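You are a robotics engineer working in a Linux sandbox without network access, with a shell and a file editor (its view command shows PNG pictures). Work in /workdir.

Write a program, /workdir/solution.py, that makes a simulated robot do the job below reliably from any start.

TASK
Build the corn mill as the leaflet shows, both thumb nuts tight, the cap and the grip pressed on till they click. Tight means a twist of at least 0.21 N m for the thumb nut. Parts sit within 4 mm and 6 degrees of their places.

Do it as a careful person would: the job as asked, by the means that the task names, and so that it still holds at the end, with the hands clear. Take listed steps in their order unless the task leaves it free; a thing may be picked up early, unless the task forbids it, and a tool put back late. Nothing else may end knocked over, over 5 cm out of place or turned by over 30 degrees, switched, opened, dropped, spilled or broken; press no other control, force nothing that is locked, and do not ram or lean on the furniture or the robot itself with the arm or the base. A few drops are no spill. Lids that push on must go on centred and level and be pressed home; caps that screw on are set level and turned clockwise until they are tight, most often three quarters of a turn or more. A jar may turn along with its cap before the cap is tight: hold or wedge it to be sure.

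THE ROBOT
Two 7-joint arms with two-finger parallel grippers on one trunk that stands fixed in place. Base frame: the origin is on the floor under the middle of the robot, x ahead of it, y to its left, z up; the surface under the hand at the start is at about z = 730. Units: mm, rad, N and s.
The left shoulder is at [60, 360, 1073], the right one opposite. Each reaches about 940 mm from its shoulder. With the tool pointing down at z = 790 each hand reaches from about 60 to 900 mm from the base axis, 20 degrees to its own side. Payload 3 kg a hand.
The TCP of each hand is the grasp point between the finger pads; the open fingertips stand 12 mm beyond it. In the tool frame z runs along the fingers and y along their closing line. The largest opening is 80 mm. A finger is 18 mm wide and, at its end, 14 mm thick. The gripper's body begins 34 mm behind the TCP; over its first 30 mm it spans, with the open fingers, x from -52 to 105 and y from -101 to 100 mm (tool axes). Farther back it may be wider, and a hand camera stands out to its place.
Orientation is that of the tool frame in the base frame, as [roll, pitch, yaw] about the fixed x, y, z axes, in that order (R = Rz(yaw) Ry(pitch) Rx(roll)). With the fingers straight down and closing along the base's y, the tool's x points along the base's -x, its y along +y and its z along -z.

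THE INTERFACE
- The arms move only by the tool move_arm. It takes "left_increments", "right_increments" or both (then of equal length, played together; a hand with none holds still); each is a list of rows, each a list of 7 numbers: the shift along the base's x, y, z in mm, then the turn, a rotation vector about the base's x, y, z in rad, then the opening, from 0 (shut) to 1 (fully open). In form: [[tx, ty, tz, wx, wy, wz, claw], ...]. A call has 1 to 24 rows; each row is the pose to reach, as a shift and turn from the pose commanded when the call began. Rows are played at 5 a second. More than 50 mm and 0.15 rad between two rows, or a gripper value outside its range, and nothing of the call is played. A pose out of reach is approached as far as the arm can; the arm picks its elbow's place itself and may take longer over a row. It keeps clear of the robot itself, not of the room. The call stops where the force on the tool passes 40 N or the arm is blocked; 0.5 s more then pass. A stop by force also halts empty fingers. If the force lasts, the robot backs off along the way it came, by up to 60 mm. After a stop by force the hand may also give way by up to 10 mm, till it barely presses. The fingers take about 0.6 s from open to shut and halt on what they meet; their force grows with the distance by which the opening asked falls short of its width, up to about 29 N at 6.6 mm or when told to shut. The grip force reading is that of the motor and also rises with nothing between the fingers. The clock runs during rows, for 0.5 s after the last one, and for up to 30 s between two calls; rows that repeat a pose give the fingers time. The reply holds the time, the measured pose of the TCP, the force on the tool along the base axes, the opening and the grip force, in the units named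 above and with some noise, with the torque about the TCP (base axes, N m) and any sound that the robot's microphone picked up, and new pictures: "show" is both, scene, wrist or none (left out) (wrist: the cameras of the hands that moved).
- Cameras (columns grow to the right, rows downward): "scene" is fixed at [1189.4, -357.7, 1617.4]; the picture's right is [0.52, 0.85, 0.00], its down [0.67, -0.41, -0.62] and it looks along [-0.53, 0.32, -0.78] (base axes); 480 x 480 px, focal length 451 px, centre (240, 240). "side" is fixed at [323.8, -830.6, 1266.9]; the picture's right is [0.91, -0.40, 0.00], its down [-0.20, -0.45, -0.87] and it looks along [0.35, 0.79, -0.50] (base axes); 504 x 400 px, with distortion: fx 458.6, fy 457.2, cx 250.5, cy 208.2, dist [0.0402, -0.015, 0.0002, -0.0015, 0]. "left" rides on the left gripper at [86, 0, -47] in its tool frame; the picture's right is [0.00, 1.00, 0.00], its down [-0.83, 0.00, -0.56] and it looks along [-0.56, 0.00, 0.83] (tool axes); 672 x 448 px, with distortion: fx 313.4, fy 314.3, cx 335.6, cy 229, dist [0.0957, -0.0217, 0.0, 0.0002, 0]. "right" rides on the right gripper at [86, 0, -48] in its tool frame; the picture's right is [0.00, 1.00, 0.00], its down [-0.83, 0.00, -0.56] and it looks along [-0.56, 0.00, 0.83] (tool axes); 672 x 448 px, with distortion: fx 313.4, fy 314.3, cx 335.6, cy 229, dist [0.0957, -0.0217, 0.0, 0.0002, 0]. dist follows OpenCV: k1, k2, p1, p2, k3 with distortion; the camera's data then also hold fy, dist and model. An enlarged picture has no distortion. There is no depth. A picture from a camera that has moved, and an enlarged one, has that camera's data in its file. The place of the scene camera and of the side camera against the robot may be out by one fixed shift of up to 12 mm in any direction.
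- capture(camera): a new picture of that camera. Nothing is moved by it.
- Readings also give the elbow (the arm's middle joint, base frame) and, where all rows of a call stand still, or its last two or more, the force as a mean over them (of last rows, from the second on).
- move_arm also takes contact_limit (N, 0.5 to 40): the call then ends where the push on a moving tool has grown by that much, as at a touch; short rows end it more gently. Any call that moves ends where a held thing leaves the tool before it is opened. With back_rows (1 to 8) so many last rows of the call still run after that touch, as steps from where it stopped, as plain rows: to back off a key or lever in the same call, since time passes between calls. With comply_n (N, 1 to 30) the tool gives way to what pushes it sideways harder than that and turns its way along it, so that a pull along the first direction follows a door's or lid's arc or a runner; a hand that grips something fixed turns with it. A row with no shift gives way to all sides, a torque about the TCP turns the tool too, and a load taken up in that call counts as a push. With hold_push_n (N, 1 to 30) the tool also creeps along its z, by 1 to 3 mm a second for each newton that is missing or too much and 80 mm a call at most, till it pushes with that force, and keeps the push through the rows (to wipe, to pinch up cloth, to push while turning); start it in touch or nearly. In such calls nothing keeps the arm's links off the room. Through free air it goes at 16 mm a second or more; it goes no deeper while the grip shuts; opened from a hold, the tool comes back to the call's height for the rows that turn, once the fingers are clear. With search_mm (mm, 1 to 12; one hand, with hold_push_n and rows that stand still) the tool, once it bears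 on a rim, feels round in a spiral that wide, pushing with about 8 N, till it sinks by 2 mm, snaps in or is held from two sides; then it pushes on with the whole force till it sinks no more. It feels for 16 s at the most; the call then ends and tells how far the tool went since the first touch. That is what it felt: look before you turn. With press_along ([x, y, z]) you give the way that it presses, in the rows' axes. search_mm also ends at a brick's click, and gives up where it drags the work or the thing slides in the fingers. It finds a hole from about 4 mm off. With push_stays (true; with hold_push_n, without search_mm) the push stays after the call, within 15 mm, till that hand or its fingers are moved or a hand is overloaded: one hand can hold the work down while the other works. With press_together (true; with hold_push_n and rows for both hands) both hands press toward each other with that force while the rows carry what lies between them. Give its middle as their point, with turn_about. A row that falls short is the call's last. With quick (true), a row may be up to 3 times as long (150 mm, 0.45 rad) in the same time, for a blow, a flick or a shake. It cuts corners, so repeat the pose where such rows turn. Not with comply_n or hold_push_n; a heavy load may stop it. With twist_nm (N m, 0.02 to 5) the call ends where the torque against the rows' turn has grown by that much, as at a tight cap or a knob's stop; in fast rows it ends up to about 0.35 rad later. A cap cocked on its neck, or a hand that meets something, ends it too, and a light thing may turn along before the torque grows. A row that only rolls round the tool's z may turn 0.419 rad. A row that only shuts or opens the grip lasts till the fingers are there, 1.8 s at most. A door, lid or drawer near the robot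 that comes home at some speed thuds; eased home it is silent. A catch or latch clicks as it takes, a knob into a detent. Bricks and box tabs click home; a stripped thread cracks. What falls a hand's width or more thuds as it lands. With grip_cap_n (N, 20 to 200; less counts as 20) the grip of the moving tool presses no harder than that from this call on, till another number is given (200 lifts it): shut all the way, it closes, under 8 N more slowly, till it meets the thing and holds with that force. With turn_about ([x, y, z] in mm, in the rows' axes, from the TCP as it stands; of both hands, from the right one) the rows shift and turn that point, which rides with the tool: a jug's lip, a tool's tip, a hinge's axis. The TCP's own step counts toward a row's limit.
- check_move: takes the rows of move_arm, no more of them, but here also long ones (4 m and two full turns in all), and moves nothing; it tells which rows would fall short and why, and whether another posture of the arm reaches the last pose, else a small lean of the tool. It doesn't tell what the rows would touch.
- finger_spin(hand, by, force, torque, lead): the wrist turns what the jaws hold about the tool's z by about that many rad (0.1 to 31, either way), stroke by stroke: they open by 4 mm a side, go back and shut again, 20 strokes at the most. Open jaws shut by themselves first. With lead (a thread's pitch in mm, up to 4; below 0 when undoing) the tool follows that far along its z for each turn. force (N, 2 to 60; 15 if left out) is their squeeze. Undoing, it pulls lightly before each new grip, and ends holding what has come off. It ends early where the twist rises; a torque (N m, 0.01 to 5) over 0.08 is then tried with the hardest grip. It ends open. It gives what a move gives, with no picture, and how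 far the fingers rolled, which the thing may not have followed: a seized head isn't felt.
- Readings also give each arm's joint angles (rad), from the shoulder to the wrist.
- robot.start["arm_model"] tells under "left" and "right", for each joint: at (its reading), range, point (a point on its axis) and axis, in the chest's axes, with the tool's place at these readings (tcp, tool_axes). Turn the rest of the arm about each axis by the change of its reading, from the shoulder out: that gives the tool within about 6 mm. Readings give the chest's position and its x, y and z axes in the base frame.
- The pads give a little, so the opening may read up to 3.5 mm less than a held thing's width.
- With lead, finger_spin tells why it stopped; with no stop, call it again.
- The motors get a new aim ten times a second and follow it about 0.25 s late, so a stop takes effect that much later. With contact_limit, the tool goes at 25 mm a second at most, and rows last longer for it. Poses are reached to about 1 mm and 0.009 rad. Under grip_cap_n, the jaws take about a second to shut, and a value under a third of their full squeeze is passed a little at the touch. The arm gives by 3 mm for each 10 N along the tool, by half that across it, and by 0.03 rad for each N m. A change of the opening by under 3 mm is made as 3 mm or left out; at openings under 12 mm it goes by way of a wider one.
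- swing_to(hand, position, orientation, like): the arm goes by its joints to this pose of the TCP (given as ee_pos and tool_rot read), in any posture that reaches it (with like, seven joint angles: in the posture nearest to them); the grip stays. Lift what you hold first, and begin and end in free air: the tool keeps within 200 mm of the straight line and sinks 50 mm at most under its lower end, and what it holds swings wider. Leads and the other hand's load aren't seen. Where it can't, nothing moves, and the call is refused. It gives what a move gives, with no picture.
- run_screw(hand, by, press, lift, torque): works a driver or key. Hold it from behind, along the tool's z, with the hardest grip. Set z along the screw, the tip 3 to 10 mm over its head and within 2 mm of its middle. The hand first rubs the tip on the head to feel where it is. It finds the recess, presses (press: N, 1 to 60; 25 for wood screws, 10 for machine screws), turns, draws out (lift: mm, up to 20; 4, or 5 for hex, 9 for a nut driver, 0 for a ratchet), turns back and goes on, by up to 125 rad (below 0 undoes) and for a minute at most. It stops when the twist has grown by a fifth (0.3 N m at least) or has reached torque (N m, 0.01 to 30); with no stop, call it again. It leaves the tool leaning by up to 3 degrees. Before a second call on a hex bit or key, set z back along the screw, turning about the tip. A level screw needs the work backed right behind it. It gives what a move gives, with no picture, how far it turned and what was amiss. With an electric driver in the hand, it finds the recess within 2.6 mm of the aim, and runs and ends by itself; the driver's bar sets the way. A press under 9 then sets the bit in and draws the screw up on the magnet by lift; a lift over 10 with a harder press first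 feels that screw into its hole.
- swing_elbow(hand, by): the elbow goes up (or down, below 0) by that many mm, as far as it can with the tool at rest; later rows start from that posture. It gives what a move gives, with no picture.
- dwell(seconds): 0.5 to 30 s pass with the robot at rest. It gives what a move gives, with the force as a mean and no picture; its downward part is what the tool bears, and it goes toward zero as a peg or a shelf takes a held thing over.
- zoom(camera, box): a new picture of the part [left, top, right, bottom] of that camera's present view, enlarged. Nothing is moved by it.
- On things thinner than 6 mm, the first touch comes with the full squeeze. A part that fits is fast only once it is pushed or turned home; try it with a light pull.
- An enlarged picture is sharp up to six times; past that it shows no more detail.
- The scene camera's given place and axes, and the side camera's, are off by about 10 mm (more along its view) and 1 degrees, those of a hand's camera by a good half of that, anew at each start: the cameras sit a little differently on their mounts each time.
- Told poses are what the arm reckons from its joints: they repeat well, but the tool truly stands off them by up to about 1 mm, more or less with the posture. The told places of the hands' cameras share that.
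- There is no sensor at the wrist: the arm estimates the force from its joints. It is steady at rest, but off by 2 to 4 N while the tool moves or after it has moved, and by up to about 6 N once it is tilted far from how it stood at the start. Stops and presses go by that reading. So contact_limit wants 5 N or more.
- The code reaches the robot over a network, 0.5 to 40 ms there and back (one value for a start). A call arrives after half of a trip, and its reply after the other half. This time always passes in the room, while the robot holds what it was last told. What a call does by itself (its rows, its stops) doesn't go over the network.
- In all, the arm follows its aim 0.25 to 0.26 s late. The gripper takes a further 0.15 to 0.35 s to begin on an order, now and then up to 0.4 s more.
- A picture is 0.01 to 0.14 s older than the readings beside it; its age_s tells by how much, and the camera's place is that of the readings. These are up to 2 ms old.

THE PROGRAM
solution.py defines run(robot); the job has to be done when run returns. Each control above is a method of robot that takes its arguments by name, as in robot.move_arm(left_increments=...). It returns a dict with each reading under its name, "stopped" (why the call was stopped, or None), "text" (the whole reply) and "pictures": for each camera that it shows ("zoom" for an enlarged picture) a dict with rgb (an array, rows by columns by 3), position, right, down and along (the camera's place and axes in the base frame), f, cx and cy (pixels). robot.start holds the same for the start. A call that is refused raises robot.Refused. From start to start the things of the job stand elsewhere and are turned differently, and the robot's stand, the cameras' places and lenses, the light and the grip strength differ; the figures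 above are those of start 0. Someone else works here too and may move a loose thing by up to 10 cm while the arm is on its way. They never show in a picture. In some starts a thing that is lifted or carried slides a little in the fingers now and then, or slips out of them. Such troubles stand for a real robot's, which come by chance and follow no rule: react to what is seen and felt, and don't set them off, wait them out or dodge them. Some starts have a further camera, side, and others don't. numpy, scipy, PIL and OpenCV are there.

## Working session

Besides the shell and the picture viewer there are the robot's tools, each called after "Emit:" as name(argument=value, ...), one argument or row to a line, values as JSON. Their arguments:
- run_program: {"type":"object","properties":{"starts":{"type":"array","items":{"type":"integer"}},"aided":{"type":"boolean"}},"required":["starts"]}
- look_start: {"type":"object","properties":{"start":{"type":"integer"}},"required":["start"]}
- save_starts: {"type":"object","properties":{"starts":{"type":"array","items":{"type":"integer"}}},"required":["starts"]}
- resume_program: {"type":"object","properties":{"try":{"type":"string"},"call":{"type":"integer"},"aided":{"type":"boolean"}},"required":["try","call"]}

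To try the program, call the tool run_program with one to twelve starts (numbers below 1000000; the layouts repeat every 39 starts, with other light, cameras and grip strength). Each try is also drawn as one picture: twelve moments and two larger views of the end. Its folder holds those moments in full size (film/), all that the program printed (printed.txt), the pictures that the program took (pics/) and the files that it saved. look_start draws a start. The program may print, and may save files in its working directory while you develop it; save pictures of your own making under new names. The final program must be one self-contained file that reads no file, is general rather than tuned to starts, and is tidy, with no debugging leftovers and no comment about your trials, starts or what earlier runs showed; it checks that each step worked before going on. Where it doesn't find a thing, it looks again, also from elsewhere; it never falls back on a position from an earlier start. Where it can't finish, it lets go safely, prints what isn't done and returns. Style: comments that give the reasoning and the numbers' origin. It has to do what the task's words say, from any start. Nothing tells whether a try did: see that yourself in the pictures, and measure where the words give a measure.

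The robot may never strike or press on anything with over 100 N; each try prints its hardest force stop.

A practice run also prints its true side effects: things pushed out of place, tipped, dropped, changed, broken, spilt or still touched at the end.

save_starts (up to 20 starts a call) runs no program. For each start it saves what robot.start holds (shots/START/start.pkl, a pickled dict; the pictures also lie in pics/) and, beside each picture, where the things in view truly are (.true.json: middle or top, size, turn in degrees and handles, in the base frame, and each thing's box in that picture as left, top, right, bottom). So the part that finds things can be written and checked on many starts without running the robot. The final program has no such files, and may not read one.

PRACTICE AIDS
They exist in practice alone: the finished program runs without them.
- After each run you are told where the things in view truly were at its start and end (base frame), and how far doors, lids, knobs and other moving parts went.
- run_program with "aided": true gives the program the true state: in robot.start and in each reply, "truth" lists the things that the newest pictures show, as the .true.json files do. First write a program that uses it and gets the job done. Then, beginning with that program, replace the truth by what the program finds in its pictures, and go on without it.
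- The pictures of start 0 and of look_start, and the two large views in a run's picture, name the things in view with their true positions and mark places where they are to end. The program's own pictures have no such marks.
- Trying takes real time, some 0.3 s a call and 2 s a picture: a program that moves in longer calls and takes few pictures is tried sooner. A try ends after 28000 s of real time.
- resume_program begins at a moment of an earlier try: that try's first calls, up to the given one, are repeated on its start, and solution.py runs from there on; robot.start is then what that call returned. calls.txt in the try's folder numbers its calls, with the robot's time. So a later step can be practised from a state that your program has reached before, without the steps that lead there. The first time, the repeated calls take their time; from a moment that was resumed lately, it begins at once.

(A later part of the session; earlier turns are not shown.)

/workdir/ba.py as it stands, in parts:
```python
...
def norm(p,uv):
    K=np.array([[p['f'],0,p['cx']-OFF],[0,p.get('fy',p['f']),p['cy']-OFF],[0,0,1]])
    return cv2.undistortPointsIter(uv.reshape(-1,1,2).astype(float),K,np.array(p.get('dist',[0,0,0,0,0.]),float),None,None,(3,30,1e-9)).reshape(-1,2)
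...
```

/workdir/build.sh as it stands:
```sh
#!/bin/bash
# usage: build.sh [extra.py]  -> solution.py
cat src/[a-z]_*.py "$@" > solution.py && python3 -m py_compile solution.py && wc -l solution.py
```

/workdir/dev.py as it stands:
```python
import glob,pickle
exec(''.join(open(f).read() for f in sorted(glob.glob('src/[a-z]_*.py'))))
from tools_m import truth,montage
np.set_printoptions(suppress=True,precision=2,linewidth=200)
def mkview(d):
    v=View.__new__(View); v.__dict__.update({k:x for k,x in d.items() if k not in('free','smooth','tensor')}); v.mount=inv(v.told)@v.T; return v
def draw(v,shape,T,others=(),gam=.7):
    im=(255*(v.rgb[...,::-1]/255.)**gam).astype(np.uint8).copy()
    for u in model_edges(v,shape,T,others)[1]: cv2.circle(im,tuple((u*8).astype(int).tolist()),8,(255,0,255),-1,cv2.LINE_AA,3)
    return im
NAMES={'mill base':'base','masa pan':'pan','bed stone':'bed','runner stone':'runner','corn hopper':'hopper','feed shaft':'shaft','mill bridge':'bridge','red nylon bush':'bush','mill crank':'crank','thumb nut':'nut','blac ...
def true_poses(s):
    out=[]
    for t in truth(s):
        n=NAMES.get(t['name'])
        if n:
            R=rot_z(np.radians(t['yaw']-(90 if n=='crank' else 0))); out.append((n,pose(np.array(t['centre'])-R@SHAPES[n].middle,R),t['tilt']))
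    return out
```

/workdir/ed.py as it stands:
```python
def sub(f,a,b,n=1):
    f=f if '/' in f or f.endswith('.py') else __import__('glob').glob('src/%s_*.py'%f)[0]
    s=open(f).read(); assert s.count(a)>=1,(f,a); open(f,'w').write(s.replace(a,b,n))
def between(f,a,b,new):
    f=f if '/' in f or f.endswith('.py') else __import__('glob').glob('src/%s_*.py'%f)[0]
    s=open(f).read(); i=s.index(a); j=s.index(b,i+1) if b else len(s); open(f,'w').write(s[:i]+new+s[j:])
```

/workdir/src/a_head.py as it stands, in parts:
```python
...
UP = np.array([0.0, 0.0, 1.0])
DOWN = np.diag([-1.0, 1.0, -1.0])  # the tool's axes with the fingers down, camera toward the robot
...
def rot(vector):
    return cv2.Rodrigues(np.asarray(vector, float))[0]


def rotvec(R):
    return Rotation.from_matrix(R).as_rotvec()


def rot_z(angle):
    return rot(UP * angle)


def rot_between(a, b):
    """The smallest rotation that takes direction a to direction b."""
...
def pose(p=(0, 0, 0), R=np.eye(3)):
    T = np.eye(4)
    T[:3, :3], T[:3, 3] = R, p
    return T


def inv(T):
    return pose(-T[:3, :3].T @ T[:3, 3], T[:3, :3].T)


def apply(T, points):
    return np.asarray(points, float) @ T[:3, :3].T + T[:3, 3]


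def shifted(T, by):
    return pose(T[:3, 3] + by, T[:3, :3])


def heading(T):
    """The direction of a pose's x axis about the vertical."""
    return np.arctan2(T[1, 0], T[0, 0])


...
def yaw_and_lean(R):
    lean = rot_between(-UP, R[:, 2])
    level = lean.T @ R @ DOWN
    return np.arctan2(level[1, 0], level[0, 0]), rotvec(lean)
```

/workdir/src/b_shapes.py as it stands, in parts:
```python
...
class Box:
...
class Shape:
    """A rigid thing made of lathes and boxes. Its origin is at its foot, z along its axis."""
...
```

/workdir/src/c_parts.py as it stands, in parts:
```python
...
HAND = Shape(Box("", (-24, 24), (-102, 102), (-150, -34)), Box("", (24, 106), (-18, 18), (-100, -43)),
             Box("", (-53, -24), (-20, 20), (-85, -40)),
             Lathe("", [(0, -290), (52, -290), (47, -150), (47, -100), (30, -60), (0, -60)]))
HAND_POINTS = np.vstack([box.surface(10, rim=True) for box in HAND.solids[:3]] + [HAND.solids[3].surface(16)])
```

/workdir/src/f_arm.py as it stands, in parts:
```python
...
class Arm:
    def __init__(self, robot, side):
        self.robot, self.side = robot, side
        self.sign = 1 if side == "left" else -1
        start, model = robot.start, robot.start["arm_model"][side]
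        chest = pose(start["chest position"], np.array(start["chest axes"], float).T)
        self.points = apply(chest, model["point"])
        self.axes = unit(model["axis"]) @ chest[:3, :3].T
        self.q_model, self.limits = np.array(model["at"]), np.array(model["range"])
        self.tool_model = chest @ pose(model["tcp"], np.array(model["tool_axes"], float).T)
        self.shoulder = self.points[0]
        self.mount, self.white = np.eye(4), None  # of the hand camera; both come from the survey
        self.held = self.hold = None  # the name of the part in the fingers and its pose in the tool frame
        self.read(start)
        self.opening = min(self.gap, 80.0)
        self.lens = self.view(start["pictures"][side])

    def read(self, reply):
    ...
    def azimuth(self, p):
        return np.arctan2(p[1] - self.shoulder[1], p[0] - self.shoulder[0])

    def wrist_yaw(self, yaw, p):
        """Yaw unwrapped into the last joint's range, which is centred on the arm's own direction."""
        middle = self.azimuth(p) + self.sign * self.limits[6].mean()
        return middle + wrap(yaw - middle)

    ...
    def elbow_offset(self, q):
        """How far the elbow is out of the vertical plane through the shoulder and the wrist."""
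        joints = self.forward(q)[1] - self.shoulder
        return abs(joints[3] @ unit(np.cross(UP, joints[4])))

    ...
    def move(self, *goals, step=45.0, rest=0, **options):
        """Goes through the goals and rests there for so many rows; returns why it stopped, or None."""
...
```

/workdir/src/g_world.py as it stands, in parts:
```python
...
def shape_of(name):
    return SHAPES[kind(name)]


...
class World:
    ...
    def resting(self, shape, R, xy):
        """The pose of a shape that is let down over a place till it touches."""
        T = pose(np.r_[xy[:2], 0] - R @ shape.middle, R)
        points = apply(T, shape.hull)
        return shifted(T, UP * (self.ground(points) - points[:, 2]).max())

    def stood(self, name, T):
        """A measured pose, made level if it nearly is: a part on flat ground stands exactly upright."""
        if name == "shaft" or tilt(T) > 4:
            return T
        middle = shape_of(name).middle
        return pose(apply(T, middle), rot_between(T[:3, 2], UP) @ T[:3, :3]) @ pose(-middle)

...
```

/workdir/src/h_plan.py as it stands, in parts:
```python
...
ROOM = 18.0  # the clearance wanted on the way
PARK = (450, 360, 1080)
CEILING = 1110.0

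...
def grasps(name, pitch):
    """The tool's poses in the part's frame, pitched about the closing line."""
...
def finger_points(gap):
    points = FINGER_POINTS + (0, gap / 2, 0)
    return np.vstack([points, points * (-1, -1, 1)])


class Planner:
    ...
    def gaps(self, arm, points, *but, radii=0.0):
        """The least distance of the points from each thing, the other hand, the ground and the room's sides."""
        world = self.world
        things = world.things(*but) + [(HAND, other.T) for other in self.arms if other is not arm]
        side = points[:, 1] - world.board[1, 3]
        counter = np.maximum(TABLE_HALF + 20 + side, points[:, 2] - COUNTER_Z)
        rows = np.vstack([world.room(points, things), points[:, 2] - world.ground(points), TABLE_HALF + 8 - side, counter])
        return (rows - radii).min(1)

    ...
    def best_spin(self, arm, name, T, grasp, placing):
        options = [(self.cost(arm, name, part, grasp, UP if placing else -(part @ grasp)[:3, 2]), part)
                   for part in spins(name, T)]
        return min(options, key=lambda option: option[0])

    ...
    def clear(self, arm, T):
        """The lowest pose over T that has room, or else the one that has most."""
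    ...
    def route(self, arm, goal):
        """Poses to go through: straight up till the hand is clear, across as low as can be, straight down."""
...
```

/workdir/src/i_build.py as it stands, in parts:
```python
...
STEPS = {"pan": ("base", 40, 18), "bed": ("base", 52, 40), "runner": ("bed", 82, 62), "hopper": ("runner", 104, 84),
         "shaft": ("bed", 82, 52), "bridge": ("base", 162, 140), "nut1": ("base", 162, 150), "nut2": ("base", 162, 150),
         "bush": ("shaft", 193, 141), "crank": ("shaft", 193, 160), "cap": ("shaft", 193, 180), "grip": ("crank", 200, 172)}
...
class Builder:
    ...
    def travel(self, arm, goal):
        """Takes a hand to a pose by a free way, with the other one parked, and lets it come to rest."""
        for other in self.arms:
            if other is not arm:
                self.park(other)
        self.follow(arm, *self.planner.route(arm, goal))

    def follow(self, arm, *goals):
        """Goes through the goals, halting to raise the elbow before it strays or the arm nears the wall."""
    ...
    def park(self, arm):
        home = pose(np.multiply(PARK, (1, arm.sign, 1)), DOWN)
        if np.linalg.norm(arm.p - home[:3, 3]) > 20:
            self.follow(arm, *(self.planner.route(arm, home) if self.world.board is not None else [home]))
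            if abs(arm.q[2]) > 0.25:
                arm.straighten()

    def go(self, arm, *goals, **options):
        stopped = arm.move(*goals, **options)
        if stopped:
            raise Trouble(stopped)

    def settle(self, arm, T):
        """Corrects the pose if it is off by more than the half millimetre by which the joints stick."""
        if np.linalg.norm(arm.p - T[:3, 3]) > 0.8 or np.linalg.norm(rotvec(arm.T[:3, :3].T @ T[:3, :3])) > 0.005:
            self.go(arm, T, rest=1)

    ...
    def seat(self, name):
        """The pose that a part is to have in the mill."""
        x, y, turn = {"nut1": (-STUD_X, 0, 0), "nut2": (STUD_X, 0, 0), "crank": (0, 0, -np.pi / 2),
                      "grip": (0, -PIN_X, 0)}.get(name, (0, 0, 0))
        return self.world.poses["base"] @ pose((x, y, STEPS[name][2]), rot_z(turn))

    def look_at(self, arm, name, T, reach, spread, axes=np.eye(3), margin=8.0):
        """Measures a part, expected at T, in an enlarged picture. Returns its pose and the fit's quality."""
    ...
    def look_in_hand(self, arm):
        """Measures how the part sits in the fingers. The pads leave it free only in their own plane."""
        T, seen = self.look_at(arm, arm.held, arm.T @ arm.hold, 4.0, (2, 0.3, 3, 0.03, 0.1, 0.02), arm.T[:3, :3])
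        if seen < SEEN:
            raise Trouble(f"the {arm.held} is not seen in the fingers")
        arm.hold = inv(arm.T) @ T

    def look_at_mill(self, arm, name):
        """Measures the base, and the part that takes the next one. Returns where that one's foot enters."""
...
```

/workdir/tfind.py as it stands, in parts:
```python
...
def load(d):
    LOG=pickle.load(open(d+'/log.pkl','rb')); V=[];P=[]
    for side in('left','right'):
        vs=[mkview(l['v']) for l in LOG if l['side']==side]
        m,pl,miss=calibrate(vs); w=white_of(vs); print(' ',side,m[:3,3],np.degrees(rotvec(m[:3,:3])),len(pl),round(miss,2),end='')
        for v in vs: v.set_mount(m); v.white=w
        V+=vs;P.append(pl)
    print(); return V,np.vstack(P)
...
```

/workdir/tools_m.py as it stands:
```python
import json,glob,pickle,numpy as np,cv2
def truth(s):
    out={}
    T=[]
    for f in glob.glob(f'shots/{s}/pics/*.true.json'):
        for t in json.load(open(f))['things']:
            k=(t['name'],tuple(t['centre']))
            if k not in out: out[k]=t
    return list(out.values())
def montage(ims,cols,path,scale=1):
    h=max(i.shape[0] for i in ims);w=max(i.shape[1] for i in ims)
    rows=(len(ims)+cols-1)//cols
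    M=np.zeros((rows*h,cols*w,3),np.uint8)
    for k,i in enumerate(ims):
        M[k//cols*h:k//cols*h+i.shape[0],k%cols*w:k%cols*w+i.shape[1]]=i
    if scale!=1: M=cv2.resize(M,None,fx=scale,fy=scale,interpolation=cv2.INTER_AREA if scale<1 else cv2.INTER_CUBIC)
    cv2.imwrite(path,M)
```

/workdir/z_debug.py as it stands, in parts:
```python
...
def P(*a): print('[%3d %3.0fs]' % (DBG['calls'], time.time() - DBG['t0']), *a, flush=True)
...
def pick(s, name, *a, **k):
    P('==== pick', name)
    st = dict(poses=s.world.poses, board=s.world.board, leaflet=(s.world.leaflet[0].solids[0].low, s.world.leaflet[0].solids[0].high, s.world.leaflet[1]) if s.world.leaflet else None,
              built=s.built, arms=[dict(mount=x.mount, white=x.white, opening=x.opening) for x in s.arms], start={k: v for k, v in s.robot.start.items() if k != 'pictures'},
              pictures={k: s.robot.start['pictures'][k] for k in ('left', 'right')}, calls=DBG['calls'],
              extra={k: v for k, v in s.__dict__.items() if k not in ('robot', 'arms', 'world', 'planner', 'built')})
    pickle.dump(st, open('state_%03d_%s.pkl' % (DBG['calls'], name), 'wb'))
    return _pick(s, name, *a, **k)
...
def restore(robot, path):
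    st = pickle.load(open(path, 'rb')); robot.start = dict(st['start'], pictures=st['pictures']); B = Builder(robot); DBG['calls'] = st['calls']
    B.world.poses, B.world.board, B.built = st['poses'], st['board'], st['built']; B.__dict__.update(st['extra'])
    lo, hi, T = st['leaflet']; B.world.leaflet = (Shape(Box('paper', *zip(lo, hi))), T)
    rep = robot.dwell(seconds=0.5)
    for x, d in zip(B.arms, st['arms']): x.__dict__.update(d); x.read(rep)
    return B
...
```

Emit:
resume_program(
  try="012_start0",
  call=210,
)

```text
start 0: the program ran to its end; ended at 323 s after 1 calls; force stops 0; side effects: none; picture: runs/018_start0/film.png
truly, at the start (base frame, mm): mill base middle [645.0, -33.0, 823.0], turned -91.0 degrees; masa pan middle [567.0, 204.0, 759.0], turned -102.0 degrees; bed stone middle [768.0, 186.0, 763.0], turned -91.0 degrees; runner stone middle [791.0, 342.0, 763.0], turned -35.0 degrees; corn hopper middle [534.0, -269.0, 767.0], turned 23.0 degrees; feed shaft middle [639.0, 352.0, 812.0], turned -91.0 degrees; mill bridge middle [780.0, -34.0, 755.0], turned -91.0 degrees; red nylon bush middle [526.0, 384.0, 751.0], turned -42.0 degrees; mill crank middle [633.0, -465.0, 762.0], turned 112.0 degrees; thumb nut middle [672.0, -206.0, 750.0], turned -45.0 degrees; thumb nut middle [507.0, -111.0, 750.0], turned -36.0 degrees; black shaft cap middle [797.0, -204.0, 751.0], turned -105.0 degrees; wooden grip middle [660.0, -264.0, 763.0], turned -100.0 degrees; cream prep board middle [665.0, -33.0, 749.0], turned -91.0 degrees
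truly, at the end (base frame, mm): mill base middle [645.0, -33.0, 823.0], turned -91.0 degrees; masa pan middle [645.0, -33.0, 778.0], turned 167.0 degrees; bed stone middle [645.0, -33.0, 803.0], turned -137.0 degrees; runner stone middle [646.0, -32.0, 825.0], turned -76.0 degrees; corn hopper middle [646.0, -33.0, 851.0], turned -49.0 degrees; feed shaft middle [644.0, -33.0, 864.0], turned -129.0 degrees; mill bridge middle [645.0, -33.0, 887.0], turned -90.0 degrees; red nylon bush middle [526.0, 384.0, 751.0], turned -42.0 degrees; mill crank middle [633.0, -465.0, 762.0], turned 112.0 degrees; thumb nut middle [672.0, -206.0, 750.0], turned -45.0 degrees; thumb nut middle [507.0, -111.0, 750.0], turned -36.0 degrees; black shaft cap middle [797.0, -204.0, 751.0], turned -105.0 degrees; wooden grip middle [660.0, -264.0, 763.0], turned -100.0 degrees; cream prep board middle [665.0, -33.0, 749.0], turned -91.0 degrees; mill leaflet middle [995.0, -19.0, 863.0], turned -80.0 degrees; dial middle [590.0, -710.0, 948.0], turned to 0.0 degrees (shut 0.0, open 355.0)
truly, parts that move: dial turns from 0 (shut) to 355 (open) degrees: 0 at the start, 0 to 0 on the way, 0 at the end
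[211   1s]     dwell r {'seconds': 0.5} p [ 450.2 -360.  1082.9] F [-1.8, -0.9, 0.5] M [-0.18, -0.28, 0.09] gap 53.7 
[211   6s] plan nut1 NONE 5.0s
[211   6s] ==== pick nut1
Traceback (most recent call last):
  File "solution.py", line 1429, in run
    try: main(robot)
         ~~~~^^^^^^^
  File "solution.py", line 1440, in main
    plan=B.planner.plan(name,W.stood(name,W.poses[name]),B.seat(name)); B.pick(name,plan); arm=plan.arm
                                                                        ~~~~~~^^^^^^^^^^^
  File "solution.py", line 1418, in pick
    return _pick(s, name, *a, **k)
  File "solution.py", line 1276, in pick
    arm, width = plan.arm, PINCH[kind(name)][0]
                 ^^^^^^^^
AttributeError: 'NoneType' object has no attribute 'arm'
[211   6s] end
```

```bash
cd /workdir && cat >> dev.py <<'EOF'
def unslim(d):
    d=dict(d); d['rgb']=cv2.imdecode(d['rgb'],1); return mkview(d)
class Rb: Refused=type('Refused',(Exception,),{})
def offline(path):
    st=pickle.load(open(path,'rb')); r=Rb(); r.start=dict(st['start'],pictures=st['pictures']); B=Builder(r)
    B.world.poses,B.world.board,B.built=st['poses'],st['board'],st['built']
    lo,hi,T=st['leaflet']; B.world.leaflet=(Shape(Box('paper',*zip(lo,hi))),T)
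    for a,d in zip(B.arms,st['arms']): a.__dict__.update(d); a.T=pose(np.multiply(PARK,(1,a.sign,1)),DOWN); a.p=a.T[:3,3]
    return B
EOF
cat > t6.py <<'EOF'
from dev import *
B=offline('runs/012_start0/state_210_nut1.pkl'); W=B.world; Pl=B.planner
W.poses['base'][2,3]=742
for n in STEPS: W.poses[n]=B.seat(n) if n in B.built else W.resting(shape_of(n),rot_z(heading(W.poses[n])),apply(W.poses[n],shape_of(n).middle))
name='nut1'; print(W.poses[name][:3,3],B.seat(name)[:3,3])
for pitch in (0,12,24,36,-12,-24):
  for arm in B.arms:
    g=grasps(name,np.radians(pitch))[0]
    print(pitch,arm.side,Pl.best_spin(arm,name,W.poses[name],g,False)[0],Pl.best_spin(arm,name,B.seat(name),g,True)[0])
arm=B.arms[1]; g=grasps(name,0)[0]; T=B.seat(name)@g
print([n for n in W.poses if n!=name]); print(Pl.gaps(arm,apply(T,HAND_POINTS),name).round(1),Pl.gaps(arm,apply(T,finger_points(50)),name).round(1))
EOF
python3 t6.py
```

```text
[ 672.47 -206.91  742.  ] [ 643.99 -140.66  892.  ]
0 left inf 0.2971002705362079
0 right 1.6717890494811363 0.19209258810218977
12 left inf 0.23538913152688123
12 right 2.2569476346160626 0.19392969341873803
24 left inf 0.32480096551328375
24 right inf 0.2220377222337514
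36 left inf 0.4511184123097728
36 right 2.31837239622015 0.24839449641687478
-12 left inf 0.33277720749355183
-12 right 1.4309440225428387 0.1896143754179824
-24 left inf 0.3897272170861516
-24 right inf 0.18876583949596523
['base', 'bridge', 'bed', 'runner', 'crank', 'bush', 'nut2', 'grip', 'cap', 'pan', 'hopper', 'shaft']
[ 38.   50.  130.9 105.8 200.  200.  200.  200.  200.  154.   69.   50.7 200.  200.  200.  606.6 351.9] [ 20.    9.8 103.4  84.4 200.  200.  200.  200.  200.  104.   43.   96.1 200.  200.  154.  649.1 447.3]
```

```bash
cd /workdir && python3 - <<'EOF'
from ed import *
sub('h','[(HAND, other.T) for other in self.arms if other is not arm]','[(HAND, other.home) for other in self.arms if other is not arm]')
sub('h','from each thing, the other hand, the ground','from each thing, the parked hand, the ground')
sub('h','PARK = (450, 360, 1080)\n','')
sub('f','''        self.shoulder = self.points[0]
''','''        self.shoulder = self.points[0]
        self.home = pose((450, self.sign * 360, 1080), DOWN)  # high up and out of the other arm's way
''')
sub('i','''        home = pose(np.multiply(PARK, (1, arm.sign, 1)), DOWN)
        if np.linalg.norm(arm.p - home[:3, 3]) > 20:
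            self.follow(arm, *(self.planner.route(arm, home) if self.world.board is not None else [home]))''','''        if np.linalg.norm(arm.p - arm.home[:3, 3]) > 20:
            self.follow(arm, *(self.planner.route(arm, arm.home) if self.world.board is not None else [arm.home]))''')
sub('dev.py','a.T=pose(np.multiply(PARK,(1,a.sign,1)),DOWN)','a.T=a.home')
EOF
./build.sh z_debug.py x_nut.py
```

```text
1461 solution.py
```

Emit:
resume_program(
  try="012_start0",
  call=210,
)

```text
start 0: the program ran to its end; ended at 790 s after 66 calls; force stops 0; side effects: mill bush is still touched; picture: runs/019_start0/film.png
truly, at the start (base frame, mm): mill base middle [645.0, -33.0, 823.0], turned -91.0 degrees; masa pan middle [567.0, 204.0, 759.0], turned -102.0 degrees; bed stone middle [768.0, 186.0, 763.0], turned -91.0 degrees; runner stone middle [791.0, 342.0, 763.0], turned -35.0 degrees; corn hopper middle [534.0, -269.0, 767.0], turned 23.0 degrees; feed shaft middle [639.0, 352.0, 812.0], turned -91.0 degrees; mill bridge middle [780.0, -34.0, 755.0], turned -91.0 degrees; red nylon bush middle [526.0, 384.0, 751.0], turned -42.0 degrees; mill crank middle [633.0, -465.0, 762.0], turned 112.0 degrees; thumb nut middle [672.0, -206.0, 750.0], turned -45.0 degrees; thumb nut middle [507.0, -111.0, 750.0], turned -36.0 degrees; black shaft cap middle [797.0, -204.0, 751.0], turned -105.0 degrees; wooden grip middle [660.0, -264.0, 763.0], turned -100.0 degrees; cream prep board middle [665.0, -33.0, 749.0], turned -91.0 degrees
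truly, at the end (base frame, mm): mill base middle [645.0, -33.0, 823.0], turned -91.0 degrees; masa pan middle [646.0, -33.0, 778.0], turned 167.0 degrees; bed stone middle [645.0, -33.0, 803.0], turned -137.0 degrees; runner stone middle [645.0, -32.0, 825.0], turned -76.0 degrees; corn hopper middle [645.0, -33.0, 851.0], turned -49.0 degrees; feed shaft middle [644.0, -33.0, 864.0], turned -129.0 degrees; mill bridge middle [645.0, -33.0, 887.0], turned -90.0 degrees; red nylon bush middle [526.0, 384.0, 787.0], turned -42.0 degrees; mill crank middle [633.0, -465.0, 762.0], turned 112.0 degrees; thumb nut middle [644.0, -141.0, 900.0], turned -50.0 degrees; thumb nut middle [646.0, 75.0, 900.0], turned -7.0 degrees; black shaft cap middle [797.0, -204.0, 751.0], turned -105.0 degrees; wooden grip middle [660.0, -264.0, 763.0], turned -100.0 degrees; dial middle [590.0, -710.0, 948.0], turned to 0.0 degrees (shut 0.0, open 355.0); kitchen timer middle [590.0, -710.0, 917.0], turned -100.0 degrees; cream prep board middle [665.0, -33.0, 749.0], turned -91.0 degrees
truly, parts that move: dial turns from 0 (shut) to 355 (open) degrees: 0 at the start, 0 to 0 on the way, 0 at the end
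hest position: [-0.0, -0.1, 1073.0]', 'chest axes: [[1.0, 0.0, 0.0], [0.0, 1.0, 0.0], [0.0, 0.0, 1.0]]', 'fingers rolled: 12.008', 'strokes: 5'] {'stopped': None, 'time': 664.7, 'fingers rolled': 12.008, 'strokes': 5}
[258 847s] dz -1.6000000000000227 664.7
[259 850s]   fit 13 main nut at [647.1  75.2 894.5] tilt 0.2 d=[-0.13  0.24 -0.97] r=[ 0.   0.2 -0. ] q 0.93
[259 850s] nut foot 152.52893306893884
[261 988s]     finger_spin r {'hand': 'right', 'by': 12, 'force': 20, 'torque': 0.3, 'lead': 1.25} p [646.   74.7 908.5] F [-2.6, -0.6, -0.1] M [-0.02, -0.24, -0.03] gap 42.8 fingers rolled: 12.008 | strokes: 5
['right_joint angles: [0.579, 0.73, 0.072, 1.417, -0.038, 0.984, 0.675]', 'right_elbow: [283.9, -205.9, 1254.0]', 'chest position: [-0.0, -0.1, 1073.0]', 'chest axes: [[1.0, 0.0, 0.0], [0.0, 1.0, 0.0], [0.0, 0.0, 1.0]]', 'fingers rolled: 12.008', 'strokes: 5'] {'stopped': None, 'time': 716.0, 'fingers rolled': 12.008, 'strokes': 5}
[261 988s] dz -1.8999999999999773 716.0
[262 990s]   fit 14 main nut at [647.1  75.4 892.3] tilt 0.2 d=[-0.12  0.39 -0.17] r=[-0.1  0.1  0. ] q 0.93
[262 990s] nut foot 150.33073678080177
[264 1150s]     finger_spin r {'hand': 'right', 'by': 12, 'force': 20, 'torque': 0.3, 'lead': 1.25} p [646.7  74.8 907.3] F [-0.6, -0.5, -0.5] M [-0.24, 0.0, -0.02] gap 43.4 fingers rolled: 12.008 | strokes: 5
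['right_joint angles: [0.504, 0.738, 0.173, 1.417, -0.122, 0.983, 0.148]', 'right_elbow: [292.1, -216.0, 1251.9]', 'chest position: [-0.0, -0.1, 1073.0]', 'chest axes: [[1.0, 0.0, 0.0], [0.0, 1.0, 0.0], [0.0, 0.0, 1.0]]', 'fingers rolled: 12.008', 'strokes: 5'] {'stopped': None, 'time': 773.1, 'fingers rolled': 12.008, 'strokes': 5}
[264 1150s] dz -1.0 773.1
[265 1152s]   fit 15 main nut at [647.   74.8 892.1] tilt 0.4 d=[-0.21 -0.19  0.78] r=[-0.2  0.3 -0. ] q 0.92
[265 1152s] nut foot 150.0849820571833
[269 1157s]   fit 16 main nut at [646.8  75.1 892. ] tilt 0.7 d=[-0.28  0.33 -0.1 ] r=[-0.1  0.3  0. ] q 0.90
[269 1157s] nut foot 149.98200951223168
[269 1160s] plan bush left cost 1.29 pick [526. 384. 764.] yaw -0 lean 0 place [646. -33. 904.] yaw -91 lean 0 2.7s
[269 1160s] ==== pick bush
[272 1169s]   fit 17 pick bush at [526.6 383.6 741.9] tilt 0.0 d=[ 0.31 -0.04 -0.12] r=[-0. -0.  0.] q 0.99
[274 1172s]     move_arm l {'contact_limit': 10} p [526.4 383.6 763.4] F [2.2, 0.0, 0.2] M [0.03, 0.44, -0.17] gap 53.9 
[275 1174s]     move_arm l {} p [526.4 383.7 763.3] F [2.3, -0.1, 0.2] M [0.04, 0.45, -0.17] gap 29.6 
[276 1176s] end
```

```bash
cd /workdir && grep -v "^\['right_j" runs/019_start0/printed.txt | cut -c1-250 | head -56
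```

```text
[211   1s]     dwell r {'seconds': 0.5} p [ 450.2 -360.  1082.9] F [-1.8, -0.9, 0.5] M [-0.18, -0.28, 0.09] gap 53.7 
[211   5s] plan nut1 right cost 1.86 pick [ 672. -207.  758.] yaw 75 lean 0 place [ 644. -141.  908.] yaw 93 lean 0 4.0s
[211   5s] ==== pick nut1
[213  13s]     swing_elbow l {'hand': 'left', 'by': 150} p [ 511.3  238.6 1053.4] F [1.4, 1.3, -0.4] M [-0.11, 0.24, -0.14] gap 53.9 left hand out of reach, approached as far as the arm can: row 1
[216  19s]   fit 1 pick nut at [ 672.7 -206.6  742.4] tilt 1.0 d=[0.18 0.31 0.44] r=[-1.  -0.2 -0. ] q 0.93
[218  22s]     move_arm r {'contact_limit': 10} p [ 672.4 -207.1  758.1] F [-1.5, -1.3, 1.9] M [0.0, -0.27, 0.05] gap 50.7 
[219  27s]     move_arm r {} p [ 672.9 -207.4  758.2] F [-1.5, -1.4, 0.8] M [0.02, -0.23, 0.07] gap 28.4 
[222  33s]   fit 2 look_in_hand nut at [ 643.7 -123.   927.7] tilt 0.7 d=[ 1.01  1.04 -0.26] r=[-0.1 -0.9  0. ] q 0.96
[222  33s] look_in_hand hold [-0.97 -1.07 16.26] [-0.    0.02 -1.  ] 1.4s
[223  35s]   fit 3 look_at_mill base at [645.9 -33.2 742.2] tilt 0.0 d=[ 0.35 -0.57  0.2 ] r=[-0.   0.   0.3] q 0.72
[226  42s]     move_arm r {'contact_limit': 6} p [ 644.1 -142.1  915.6] F [-2.8, -2.2, 1.3] M [0.02, -0.36, -0.01] gap 28.4 stopped in row 1 (right hand): the force on the tool changed by as much as was asked; the commanded pose now lies on the row's
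[226  42s] foot [  -0.98 -107.73  157.14]
[227 153s]     finger_spin r {'hand': 'right', 'by': 12, 'force': 20, 'torque': 0.3, 'lead': 1.25} p [ 643.9 -141.1  913.8] F [-1.9, -0.7, 1.0] M [0.06, -0.13, 0.11] gap 44.5 fingers rolled: 12.008 | strokes: 5
[227 153s] dz -1.8000000000000682 389.8
[228 155s]   fit 4 main nut at [ 644.3 -140.7  897.1] tilt 0.2 d=[-0.52  0.52 -0.67] r=[ 0.   0.2 -0. ] q 0.94
[228 155s] nut foot 155.13383359226725
[230 282s]     finger_spin r {'hand': 'right', 'by': 12, 'force': 20, 'torque': 0.3, 'lead': 1.25} p [ 644.7 -141.4  910.4] F [-0.5, -1.0, 1.3] M [0.01, 0.01, 0.03] gap 44.4 fingers rolled: 12.008 | strokes: 5
[230 282s] dz -2.5 440.3
[231 284s]   fit 5 main nut at [ 644.7 -140.8  894.7] tilt 0.1 d=[-0.17  0.41  0.3 ] r=[ 0.   0.1 -0. ] q 0.93
[231 284s] nut foot 152.70200367341522
[233 425s]     finger_spin r {'hand': 'right', 'by': 12, 'force': 20, 'torque': 0.3, 'lead': 1.25} p [ 644.  -141.   909.2] F [-0.9, 0.5, 1.3] M [-0.16, -0.16, 0.01] gap 43.9 fingers rolled: 12.008 | strokes: 5
[233 425s] dz -1.599999999999909 491.7
[234 427s]   fit 6 main nut at [ 644.4 -140.8  892.5] tilt 0.2 d=[-0.43  0.48 -0.7 ] r=[-0.1  0.2 -0. ] q 0.93
[234 427s] nut foot 150.50162303302216
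[236 571s]     finger_spin r {'hand': 'right', 'by': 12, 'force': 20, 'torque': 0.3, 'lead': 1.25} p [ 643.7 -142.1  908. ] F [-0.4, -0.6, -0.4] M [-0.11, 0.05, -0.02] gap 43.5 fingers rolled: 12.008 | strokes: 7
[236 571s] dz -0.10000000000002274 548.9
[237 572s]   fit 7 main nut at [ 644.7 -140.7  891.7] tilt 0.2 d=[-0.17  0.57 -0.27] r=[ 0.2 -0.1  0. ] q 0.92
[237 573s] nut foot 149.73456279311233
[241 577s]   fit 8 main nut at [ 644.7 -140.7  891.8] tilt 0.4 d=[-0.02 -0.05  0.09] r=[ 0.1 -0.1  0. ] q 0.81
[241 577s] nut foot 149.82759863788078
[241 578s] plan nut2 right cost 0.74 pick [ 507. -112.  758.] yaw 30 lean 0 place [647.  75. 908.] yaw 82 lean 0 1.2s
[241 578s] ==== pick nut2
[244 585s]   fit 9 pick nut at [ 507.3 -111.4  742.6] tilt 0.8 d=[-0.16  0.53  0.61] r=[-0.6  0.5 -0. ] q 0.92
[246 587s]     move_arm r {'contact_limit': 10} p [ 507.1 -111.7  758.3] F [-1.1, -1.0, 3.1] M [-0.14, 0.02, 0.0] gap 49.6 
[247 591s]     move_arm r {} p [ 507.1 -111.7  758.2] F [-1.0, -1.1, 3.0] M [-0.14, 0.03, -0.01] gap 28.2 
[250 601s]   fit 10 look_in_hand nut at [650.5  92.4 927.7] tilt 0.4 d=[ 0.5   0.52 -0.31] r=[-0.3 -0.1  0. ] q 0.94
[250 601s] look_in_hand hold [-0.58 -0.43 16.31] [-0.01  0.   -1.  ] 1.4s
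[251 603s]   fit 11 look_at_mill base at [646.5 -33.  742. ] tilt 0.0 d=[ 0.58  0.22 -0.24] r=[-0.  -0.   0.2] q 0.94
[254 610s]     move_arm r {'contact_limit': 6} p [646.7  74.8 915.5] F [-1.3, -0.1, 2.6] M [-0.18, -0.06, -0.05] gap 28.2 stopped in row 1 (right hand): the force on the tool changed by as much as was asked; the commanded pose now lies on the row's l
[254 610s] foot [  0.65 108.32 157.22]
[255 719s]     finger_spin r {'hand': 'right', 'by': 12, 'force': 20, 'torque': 0.3, 'lead': 1.25} p [646.6  74.9 913.2] F [-2.0, -0.9, -0.4] M [0.08, -0.2, -0.06] gap 44.4 fingers rolled: 12.008 | strokes: 5
[255 719s] dz -2.2999999999999545 613.9
[256 721s]   fit 12 main nut at [647.2  75.5 897. ] tilt 0.2 d=[-0.04  0.48 -0.2 ] r=[0.2 0.1 0. ] q 0.95
[256 721s] nut foot 154.99906237470248
[258 847s]     finger_spin r {'hand': 'right', 'by': 12, 'force': 20, 'torque': 0.3, 'lead': 1.25} p [646.9  74.7 911.5] F [-2.0, -0.6, -0.6] M [-0.12, -0.08, 0.01] gap 43.9 fingers rolled: 12.008 | strokes: 5
[258 847s] dz -1.6000000000000227 664.7
[259 850s]   fit 13 main nut at [647.1  75.2 894.5] tilt 0.2 d=[-0.13  0.24 -0.97] r=[ 0.   0.2 -0. ] q 0.93
[259 850s] nut foot 152.52893306893884
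[261 988s]     finger_spin r {'hand': 'right', 'by': 12, 'force': 20, 'torque': 0.3, 'lead': 1.25} p [646.   74.7 908.5] F [-2.6, -0.6, -0.1] M [-0.02, -0.24, -0.03] gap 42.8 fingers rolled: 12.008 | strokes: 5
[261 988s] dz -1.8999999999999773 716.0
[262 990s]   fit 14 main nut at [647.1  75.4 892.3] tilt 0.2 d=[-0.12  0.39 -0.17] r=[-0.1  0.1  0. ] q 0.93
[262 990s] nut foot 150.33073678080177
[264 1150s]     finger_spin r {'hand': 'right', 'by': 12, 'force': 20, 'torque': 0.3, 'lead': 1.25} p [646.7  74.8 907.3] F [-0.6, -0.5, -0.5] M [-0.24, 0.0, -0.02] gap 43.4 fingers rolled: 12.008 | strokes: 5
[264 1150s] dz -1.0 773.1
[265 1152s]   fit 15 main nut at [647.   74.8 892.1] tilt 0.4 d=[-0.21 -0.19  0.78] r=[-0.2  0.3 -0. ] q 0.92
[265 1152s] nut foot 150.0849820571833
```

```bash
cd /workdir
cat > x_nut.py <<'EOF'
def main(robot):
    B=restore(robot,'/workdir/runs/012_start0/state_210_nut1.pkl'); W=B.world; L,R=B.arms
    L.mount=pose((-2.37,-.32,10.41),rot(np.radians((.22,0,.16)))); R.mount=pose((.31,1.6,-8.0),rot(np.radians((.32,-.24,-.39))))
    W.poses['base'][2,3]=742
    for n in STEPS: W.poses[n]=B.seat(n) if n in B.built else W.resting(shape_of(n),rot_z(heading(W.poses[n])),apply(W.poses[n],shape_of(n).middle))
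    def rows(arm,rs,**o):
        r=arm.read(robot.move_arm(**{arm.side+'_increments':[[float(x) for x in row] for row in rs]},**o))
        P('t',r['time'],'p',arm.p,'yaw %.2f lean %.3f'%(yaw_and_lean(arm.T[:3,:3])[0],np.linalg.norm(yaw_and_lean(arm.T[:3,:3])[1])),'F',arm.force,'M',arm.torque,'gap',arm.gap,'q',arm.q,'el %.0f'%arm.elbow_offset(arm.q),r['stopped']); return r
    for name in ('nut1',):
        plan=B.planner.plan(name,W.stood(name,W.poses[name]),B.seat(name)); B.pick(name,plan); arm=plan.arm
        _, first, home = STEPS[name]
        tool = shifted(plan.place, UP * (first - home + 12)) @ plan.grasp
        B.travel(arm, B.planner.clear(arm, shifted(tool, -17 * tool[:3, 0] * (1, 1, 0))))
        B.look_in_hand(arm); entry = B.look_at_mill(arm, name)
        held = arm.T @ arm.hold; level = rot_between(held[:3, 2], UP) @ held[:3, :3]
        tool = pose(entry[:3, 3], level) @ inv(arm.hold)
        B.go(arm, shifted(tool, 15 * UP), shifted(tool, 4 * UP), step=30.0, rest=1); B.settle(arm, shifted(tool, 4 * UP))
        arm.move(shifted(tool, -13 * UP), contact_limit=6); P('foot',(arm.T@arm.hold)[:3,3]-W.poses['base'][:3,3])
        mid=arm.azimuth(arm.p)+arm.sign*arm.limits[6].mean(); centre=apply(arm.T@arm.hold,(0,0,16)); done=0
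        def stroke(a,b,claw,n=None,z=None,**o):
            n=n or int(abs(b-a)/0.41)+1; lean=rotvec(rot_between(arm.T[:3,2],-UP)); d=centre-arm.p if z else np.zeros(3)
            return ([[*d,*lean,claw]] if z else [])+[[*d,*rotvec(rot_z((b-a)*k/n)@rot(lean)),claw] for k in range(1,n+1)]
        yaw=arm.wrist_yaw(yaw_and_lean(arm.T[:3,:3])[0],arm.p)
        for k in range(7):
            rows(arm,stroke(yaw,mid-2.25,0)); done+=yaw-(mid-2.25); centre[2]=742+157.1+16-done*1.25/2/np.pi
            rows(arm,[[0,0,0,0,0,0,38/80]]); arm.held=None
            rows(arm,stroke(mid-2.25,mid+2.25,38/80,z=True)); yaw=mid+2.25
            T,q=B.look_at(arm,name,pose(centre-16*UP),3.0,(1,1,4,.03,.03,1e-4)); P('done',done,'nut foot',T[2,3]-742)
            rows(arm,[[0,0,0,0,0,0,0]])
        for k in range(11):
            rows(arm,stroke(0,-.4,0,n=3)+stroke(0,-.4,0,n=1)*2)
        rows(arm,[[0,0,0,0,0,0,38/80]]*3)
        T,q=B.look_at(arm,name,pose(centre-16*UP),3.0,(1,1,4,.03,.03,1e-4)); P('done',done,'nut foot',T[2,3]-742)
EOF
sed -i 's/if o or extra or rep\[.stopped.\] or not any.*:$/if o or extra or rep["stopped"]:/' z_debug.py; ./build.sh z_debug.py x_nut.py
```

```text
1464 solution.py
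```

Emit:
resume_program(
  try="012_start0",
  call=210,
)

```text
start 0: the program ran to its end; ended at 426 s after 65 calls; force stops 0; side effects: none; picture: runs/020_start0/film.png
truly, at the start (base frame, mm): mill base middle [645.0, -33.0, 823.0], turned -91.0 degrees; masa pan middle [567.0, 204.0, 759.0], turned -102.0 degrees; bed stone middle [768.0, 186.0, 763.0], turned -91.0 degrees; runner stone middle [791.0, 342.0, 763.0], turned -35.0 degrees; corn hopper middle [534.0, -269.0, 767.0], turned 23.0 degrees; feed shaft middle [639.0, 352.0, 812.0], turned -91.0 degrees; mill bridge middle [780.0, -34.0, 755.0], turned -91.0 degrees; red nylon bush middle [526.0, 384.0, 751.0], turned -42.0 degrees; mill crank middle [633.0, -465.0, 762.0], turned 112.0 degrees; thumb nut middle [672.0, -206.0, 750.0], turned -45.0 degrees; thumb nut middle [507.0, -111.0, 750.0], turned -36.0 degrees; black shaft cap middle [797.0, -204.0, 751.0], turned -105.0 degrees; wooden grip middle [660.0, -264.0, 763.0], turned -100.0 degrees; cream prep board middle [665.0, -33.0, 749.0], turned -91.0 degrees
truly, at the end (base frame, mm): mill base middle [646.0, -33.0, 823.0], turned -90.0 degrees; masa pan middle [646.0, -34.0, 778.0], turned 167.0 degrees; bed stone middle [646.0, -34.0, 803.0], turned -137.0 degrees; runner stone middle [646.0, -33.0, 825.0], turned -76.0 degrees; corn hopper middle [647.0, -34.0, 851.0], turned -48.0 degrees; feed shaft middle [645.0, -33.0, 864.0], turned -129.0 degrees; mill bridge middle [646.0, -33.0, 887.0], turned -90.0 degrees; red nylon bush middle [526.0, 383.0, 751.0], turned -42.0 degrees; mill crank middle [633.0, -465.0, 762.0], turned 112.0 degrees; thumb nut middle [645.0, -141.0, 902.0], turned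 -101.0 degrees; thumb nut middle [508.0, -111.0, 750.0], turned -36.0 degrees; black shaft cap middle [798.0, -205.0, 751.0], turned -105.0 degrees; wooden grip middle [660.0, -264.0, 763.0], turned -100.0 degrees; cream prep board middle [666.0, -33.0, 749.0], turned -91.0 degrees; mill leaflet middle [995.0, -19.0, 863.0], turned -80.0 degrees
truly, parts that move: dial turns from 0 (shut) to 355 (open) degrees: 0 at the start, 0 to 0 on the way, 0 at the end
0. ] q 0.93
[261 236s] done 29.739931014986325 nut foot 152.89429972678954
[262 239s] t 407.0 p [ 648.  -140.5  910.3] yaw -2.87 lean 0.002 F [-1.  11.9  0.2] M [0.26 0.   0.  ] gap 27.7 q [-0.24  0.53  0.65  1.9  -0.42  0.86 -2.78] el 72 None
[263 247s] t 408.5 p [ 648.  -141.6  909.9] yaw 3.01 lean 0.007 F [-3.3 10.2 -0.4] M [ 0.13 -0.18 -0.1 ] gap 27.7 q [-0.19  0.51  0.59  1.9  -0.36  0.85 -2.42] el 63 None
[264 255s] t 410.1 p [ 647.7 -143.   909.8] yaw 2.61 lean 0.002 F [-6.6  8.9  1.5] M [-0.19 -0.08  0.19] gap 27.7 q [-0.13  0.49  0.52  1.91 -0.32  0.83 -2.05] el 54 None
[265 262s] t 411.6 p [ 646.8 -144.3  909.7] yaw 2.21 lean 0.003 F [-9.5  7.6  2.4] M [ 0.02  0.   -0.05] gap 27.7 q [-0.07  0.47  0.45  1.91 -0.27  0.82 -1.68] el 47 None
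[266 272s] t 413.1 p [ 645.5 -145.   909.5] yaw 1.81 lean 0.004 F [-14.    4.1   2.5] M [0.27 0.13 0.  ] gap 27.9 q [-0.01  0.46  0.38  1.92 -0.23  0.81 -1.31] el 39 None
[267 283s] t 414.6 p [ 644.3 -144.8  909.4] yaw 1.41 lean 0.006 F [-15.3   2.9   5.3] M [-0.07  0.2   0.12] gap 27.7 q [ 0.06  0.44  0.32  1.92 -0.19  0.81 -0.94] el 32 None
[268 289s] t 416.1 p [ 643.8 -144.4  909.6] yaw 1.01 lean 0.007 F [-19.4   3.1   3.7] M [0.18 0.05 0.04] gap 27.7 q [ 0.12  0.43  0.25  1.93 -0.14  0.81 -0.56] el 25 None
[269 297s] t 417.7 p [ 643.2 -143.7  909.6] yaw 0.61 lean 0.002 F [-19.2   4.9   5.1] M [ 0.08 -0.02  0.07] gap 27.7 q [ 0.18  0.43  0.19  1.93 -0.11  0.79 -0.18] el 18 None
[270 306s] t 419.2 p [ 643.9 -142.4  910. ] yaw 0.21 lean 0.007 F [-19.3   6.6   2.8] M [ 0.22 -0.09  0.1 ] gap 27.7 q [ 0.24  0.43  0.12  1.93 -0.08  0.8   0.2 ] el 12 None
[271 314s] t 420.7 p [ 643.8 -141.6  908.8] yaw -0.19 lean 0.006 F [-17.1   8.9   2.5] M [ 0.15 -0.08 -0.02] gap 27.7 q [ 0.3   0.42  0.06  1.93 -0.04  0.79  0.58] el 6 None
[272 323s] t 422.3 p [ 644.5 -141.3  908.8] yaw -0.59 lean 0.004 F [-15.   11.1   0.4] M [-0.08  0.04 -0.02] gap 27.9 q [ 0.36  0.43 -0.01  1.92  0.    0.8   0.95] el 0 None
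[273 333s] t 423.8 p [ 644.9 -141.3  908.7] yaw -0.99 lean 0.004 F [-15.1  10.    2.3] M [-0.08 -0.23 -0.02] gap 27.7 q [ 0.42  0.43 -0.07  1.92  0.04  0.8   1.32] el 7 None
[274 337s] t 425.7 p [ 644.9 -141.3  908.7] yaw -0.99 lean 0.002 F [-2.1 -0.6  0.6] M [-0.17 -0.26 -0.03] gap 37.7 q [ 0.42  0.43 -0.07  1.92  0.04  0.8   1.32] el 7 None
[275 339s]   fit 11 main nut at [ 645.8 -141.1  894.5] tilt 0.3 d=[1.22 0.02 1.35] r=[ 0.3 -0.  -0. ] q 0.93
[275 339s] done 29.739931014986325 nut foot 152.5356123053631
[275 339s] end
```

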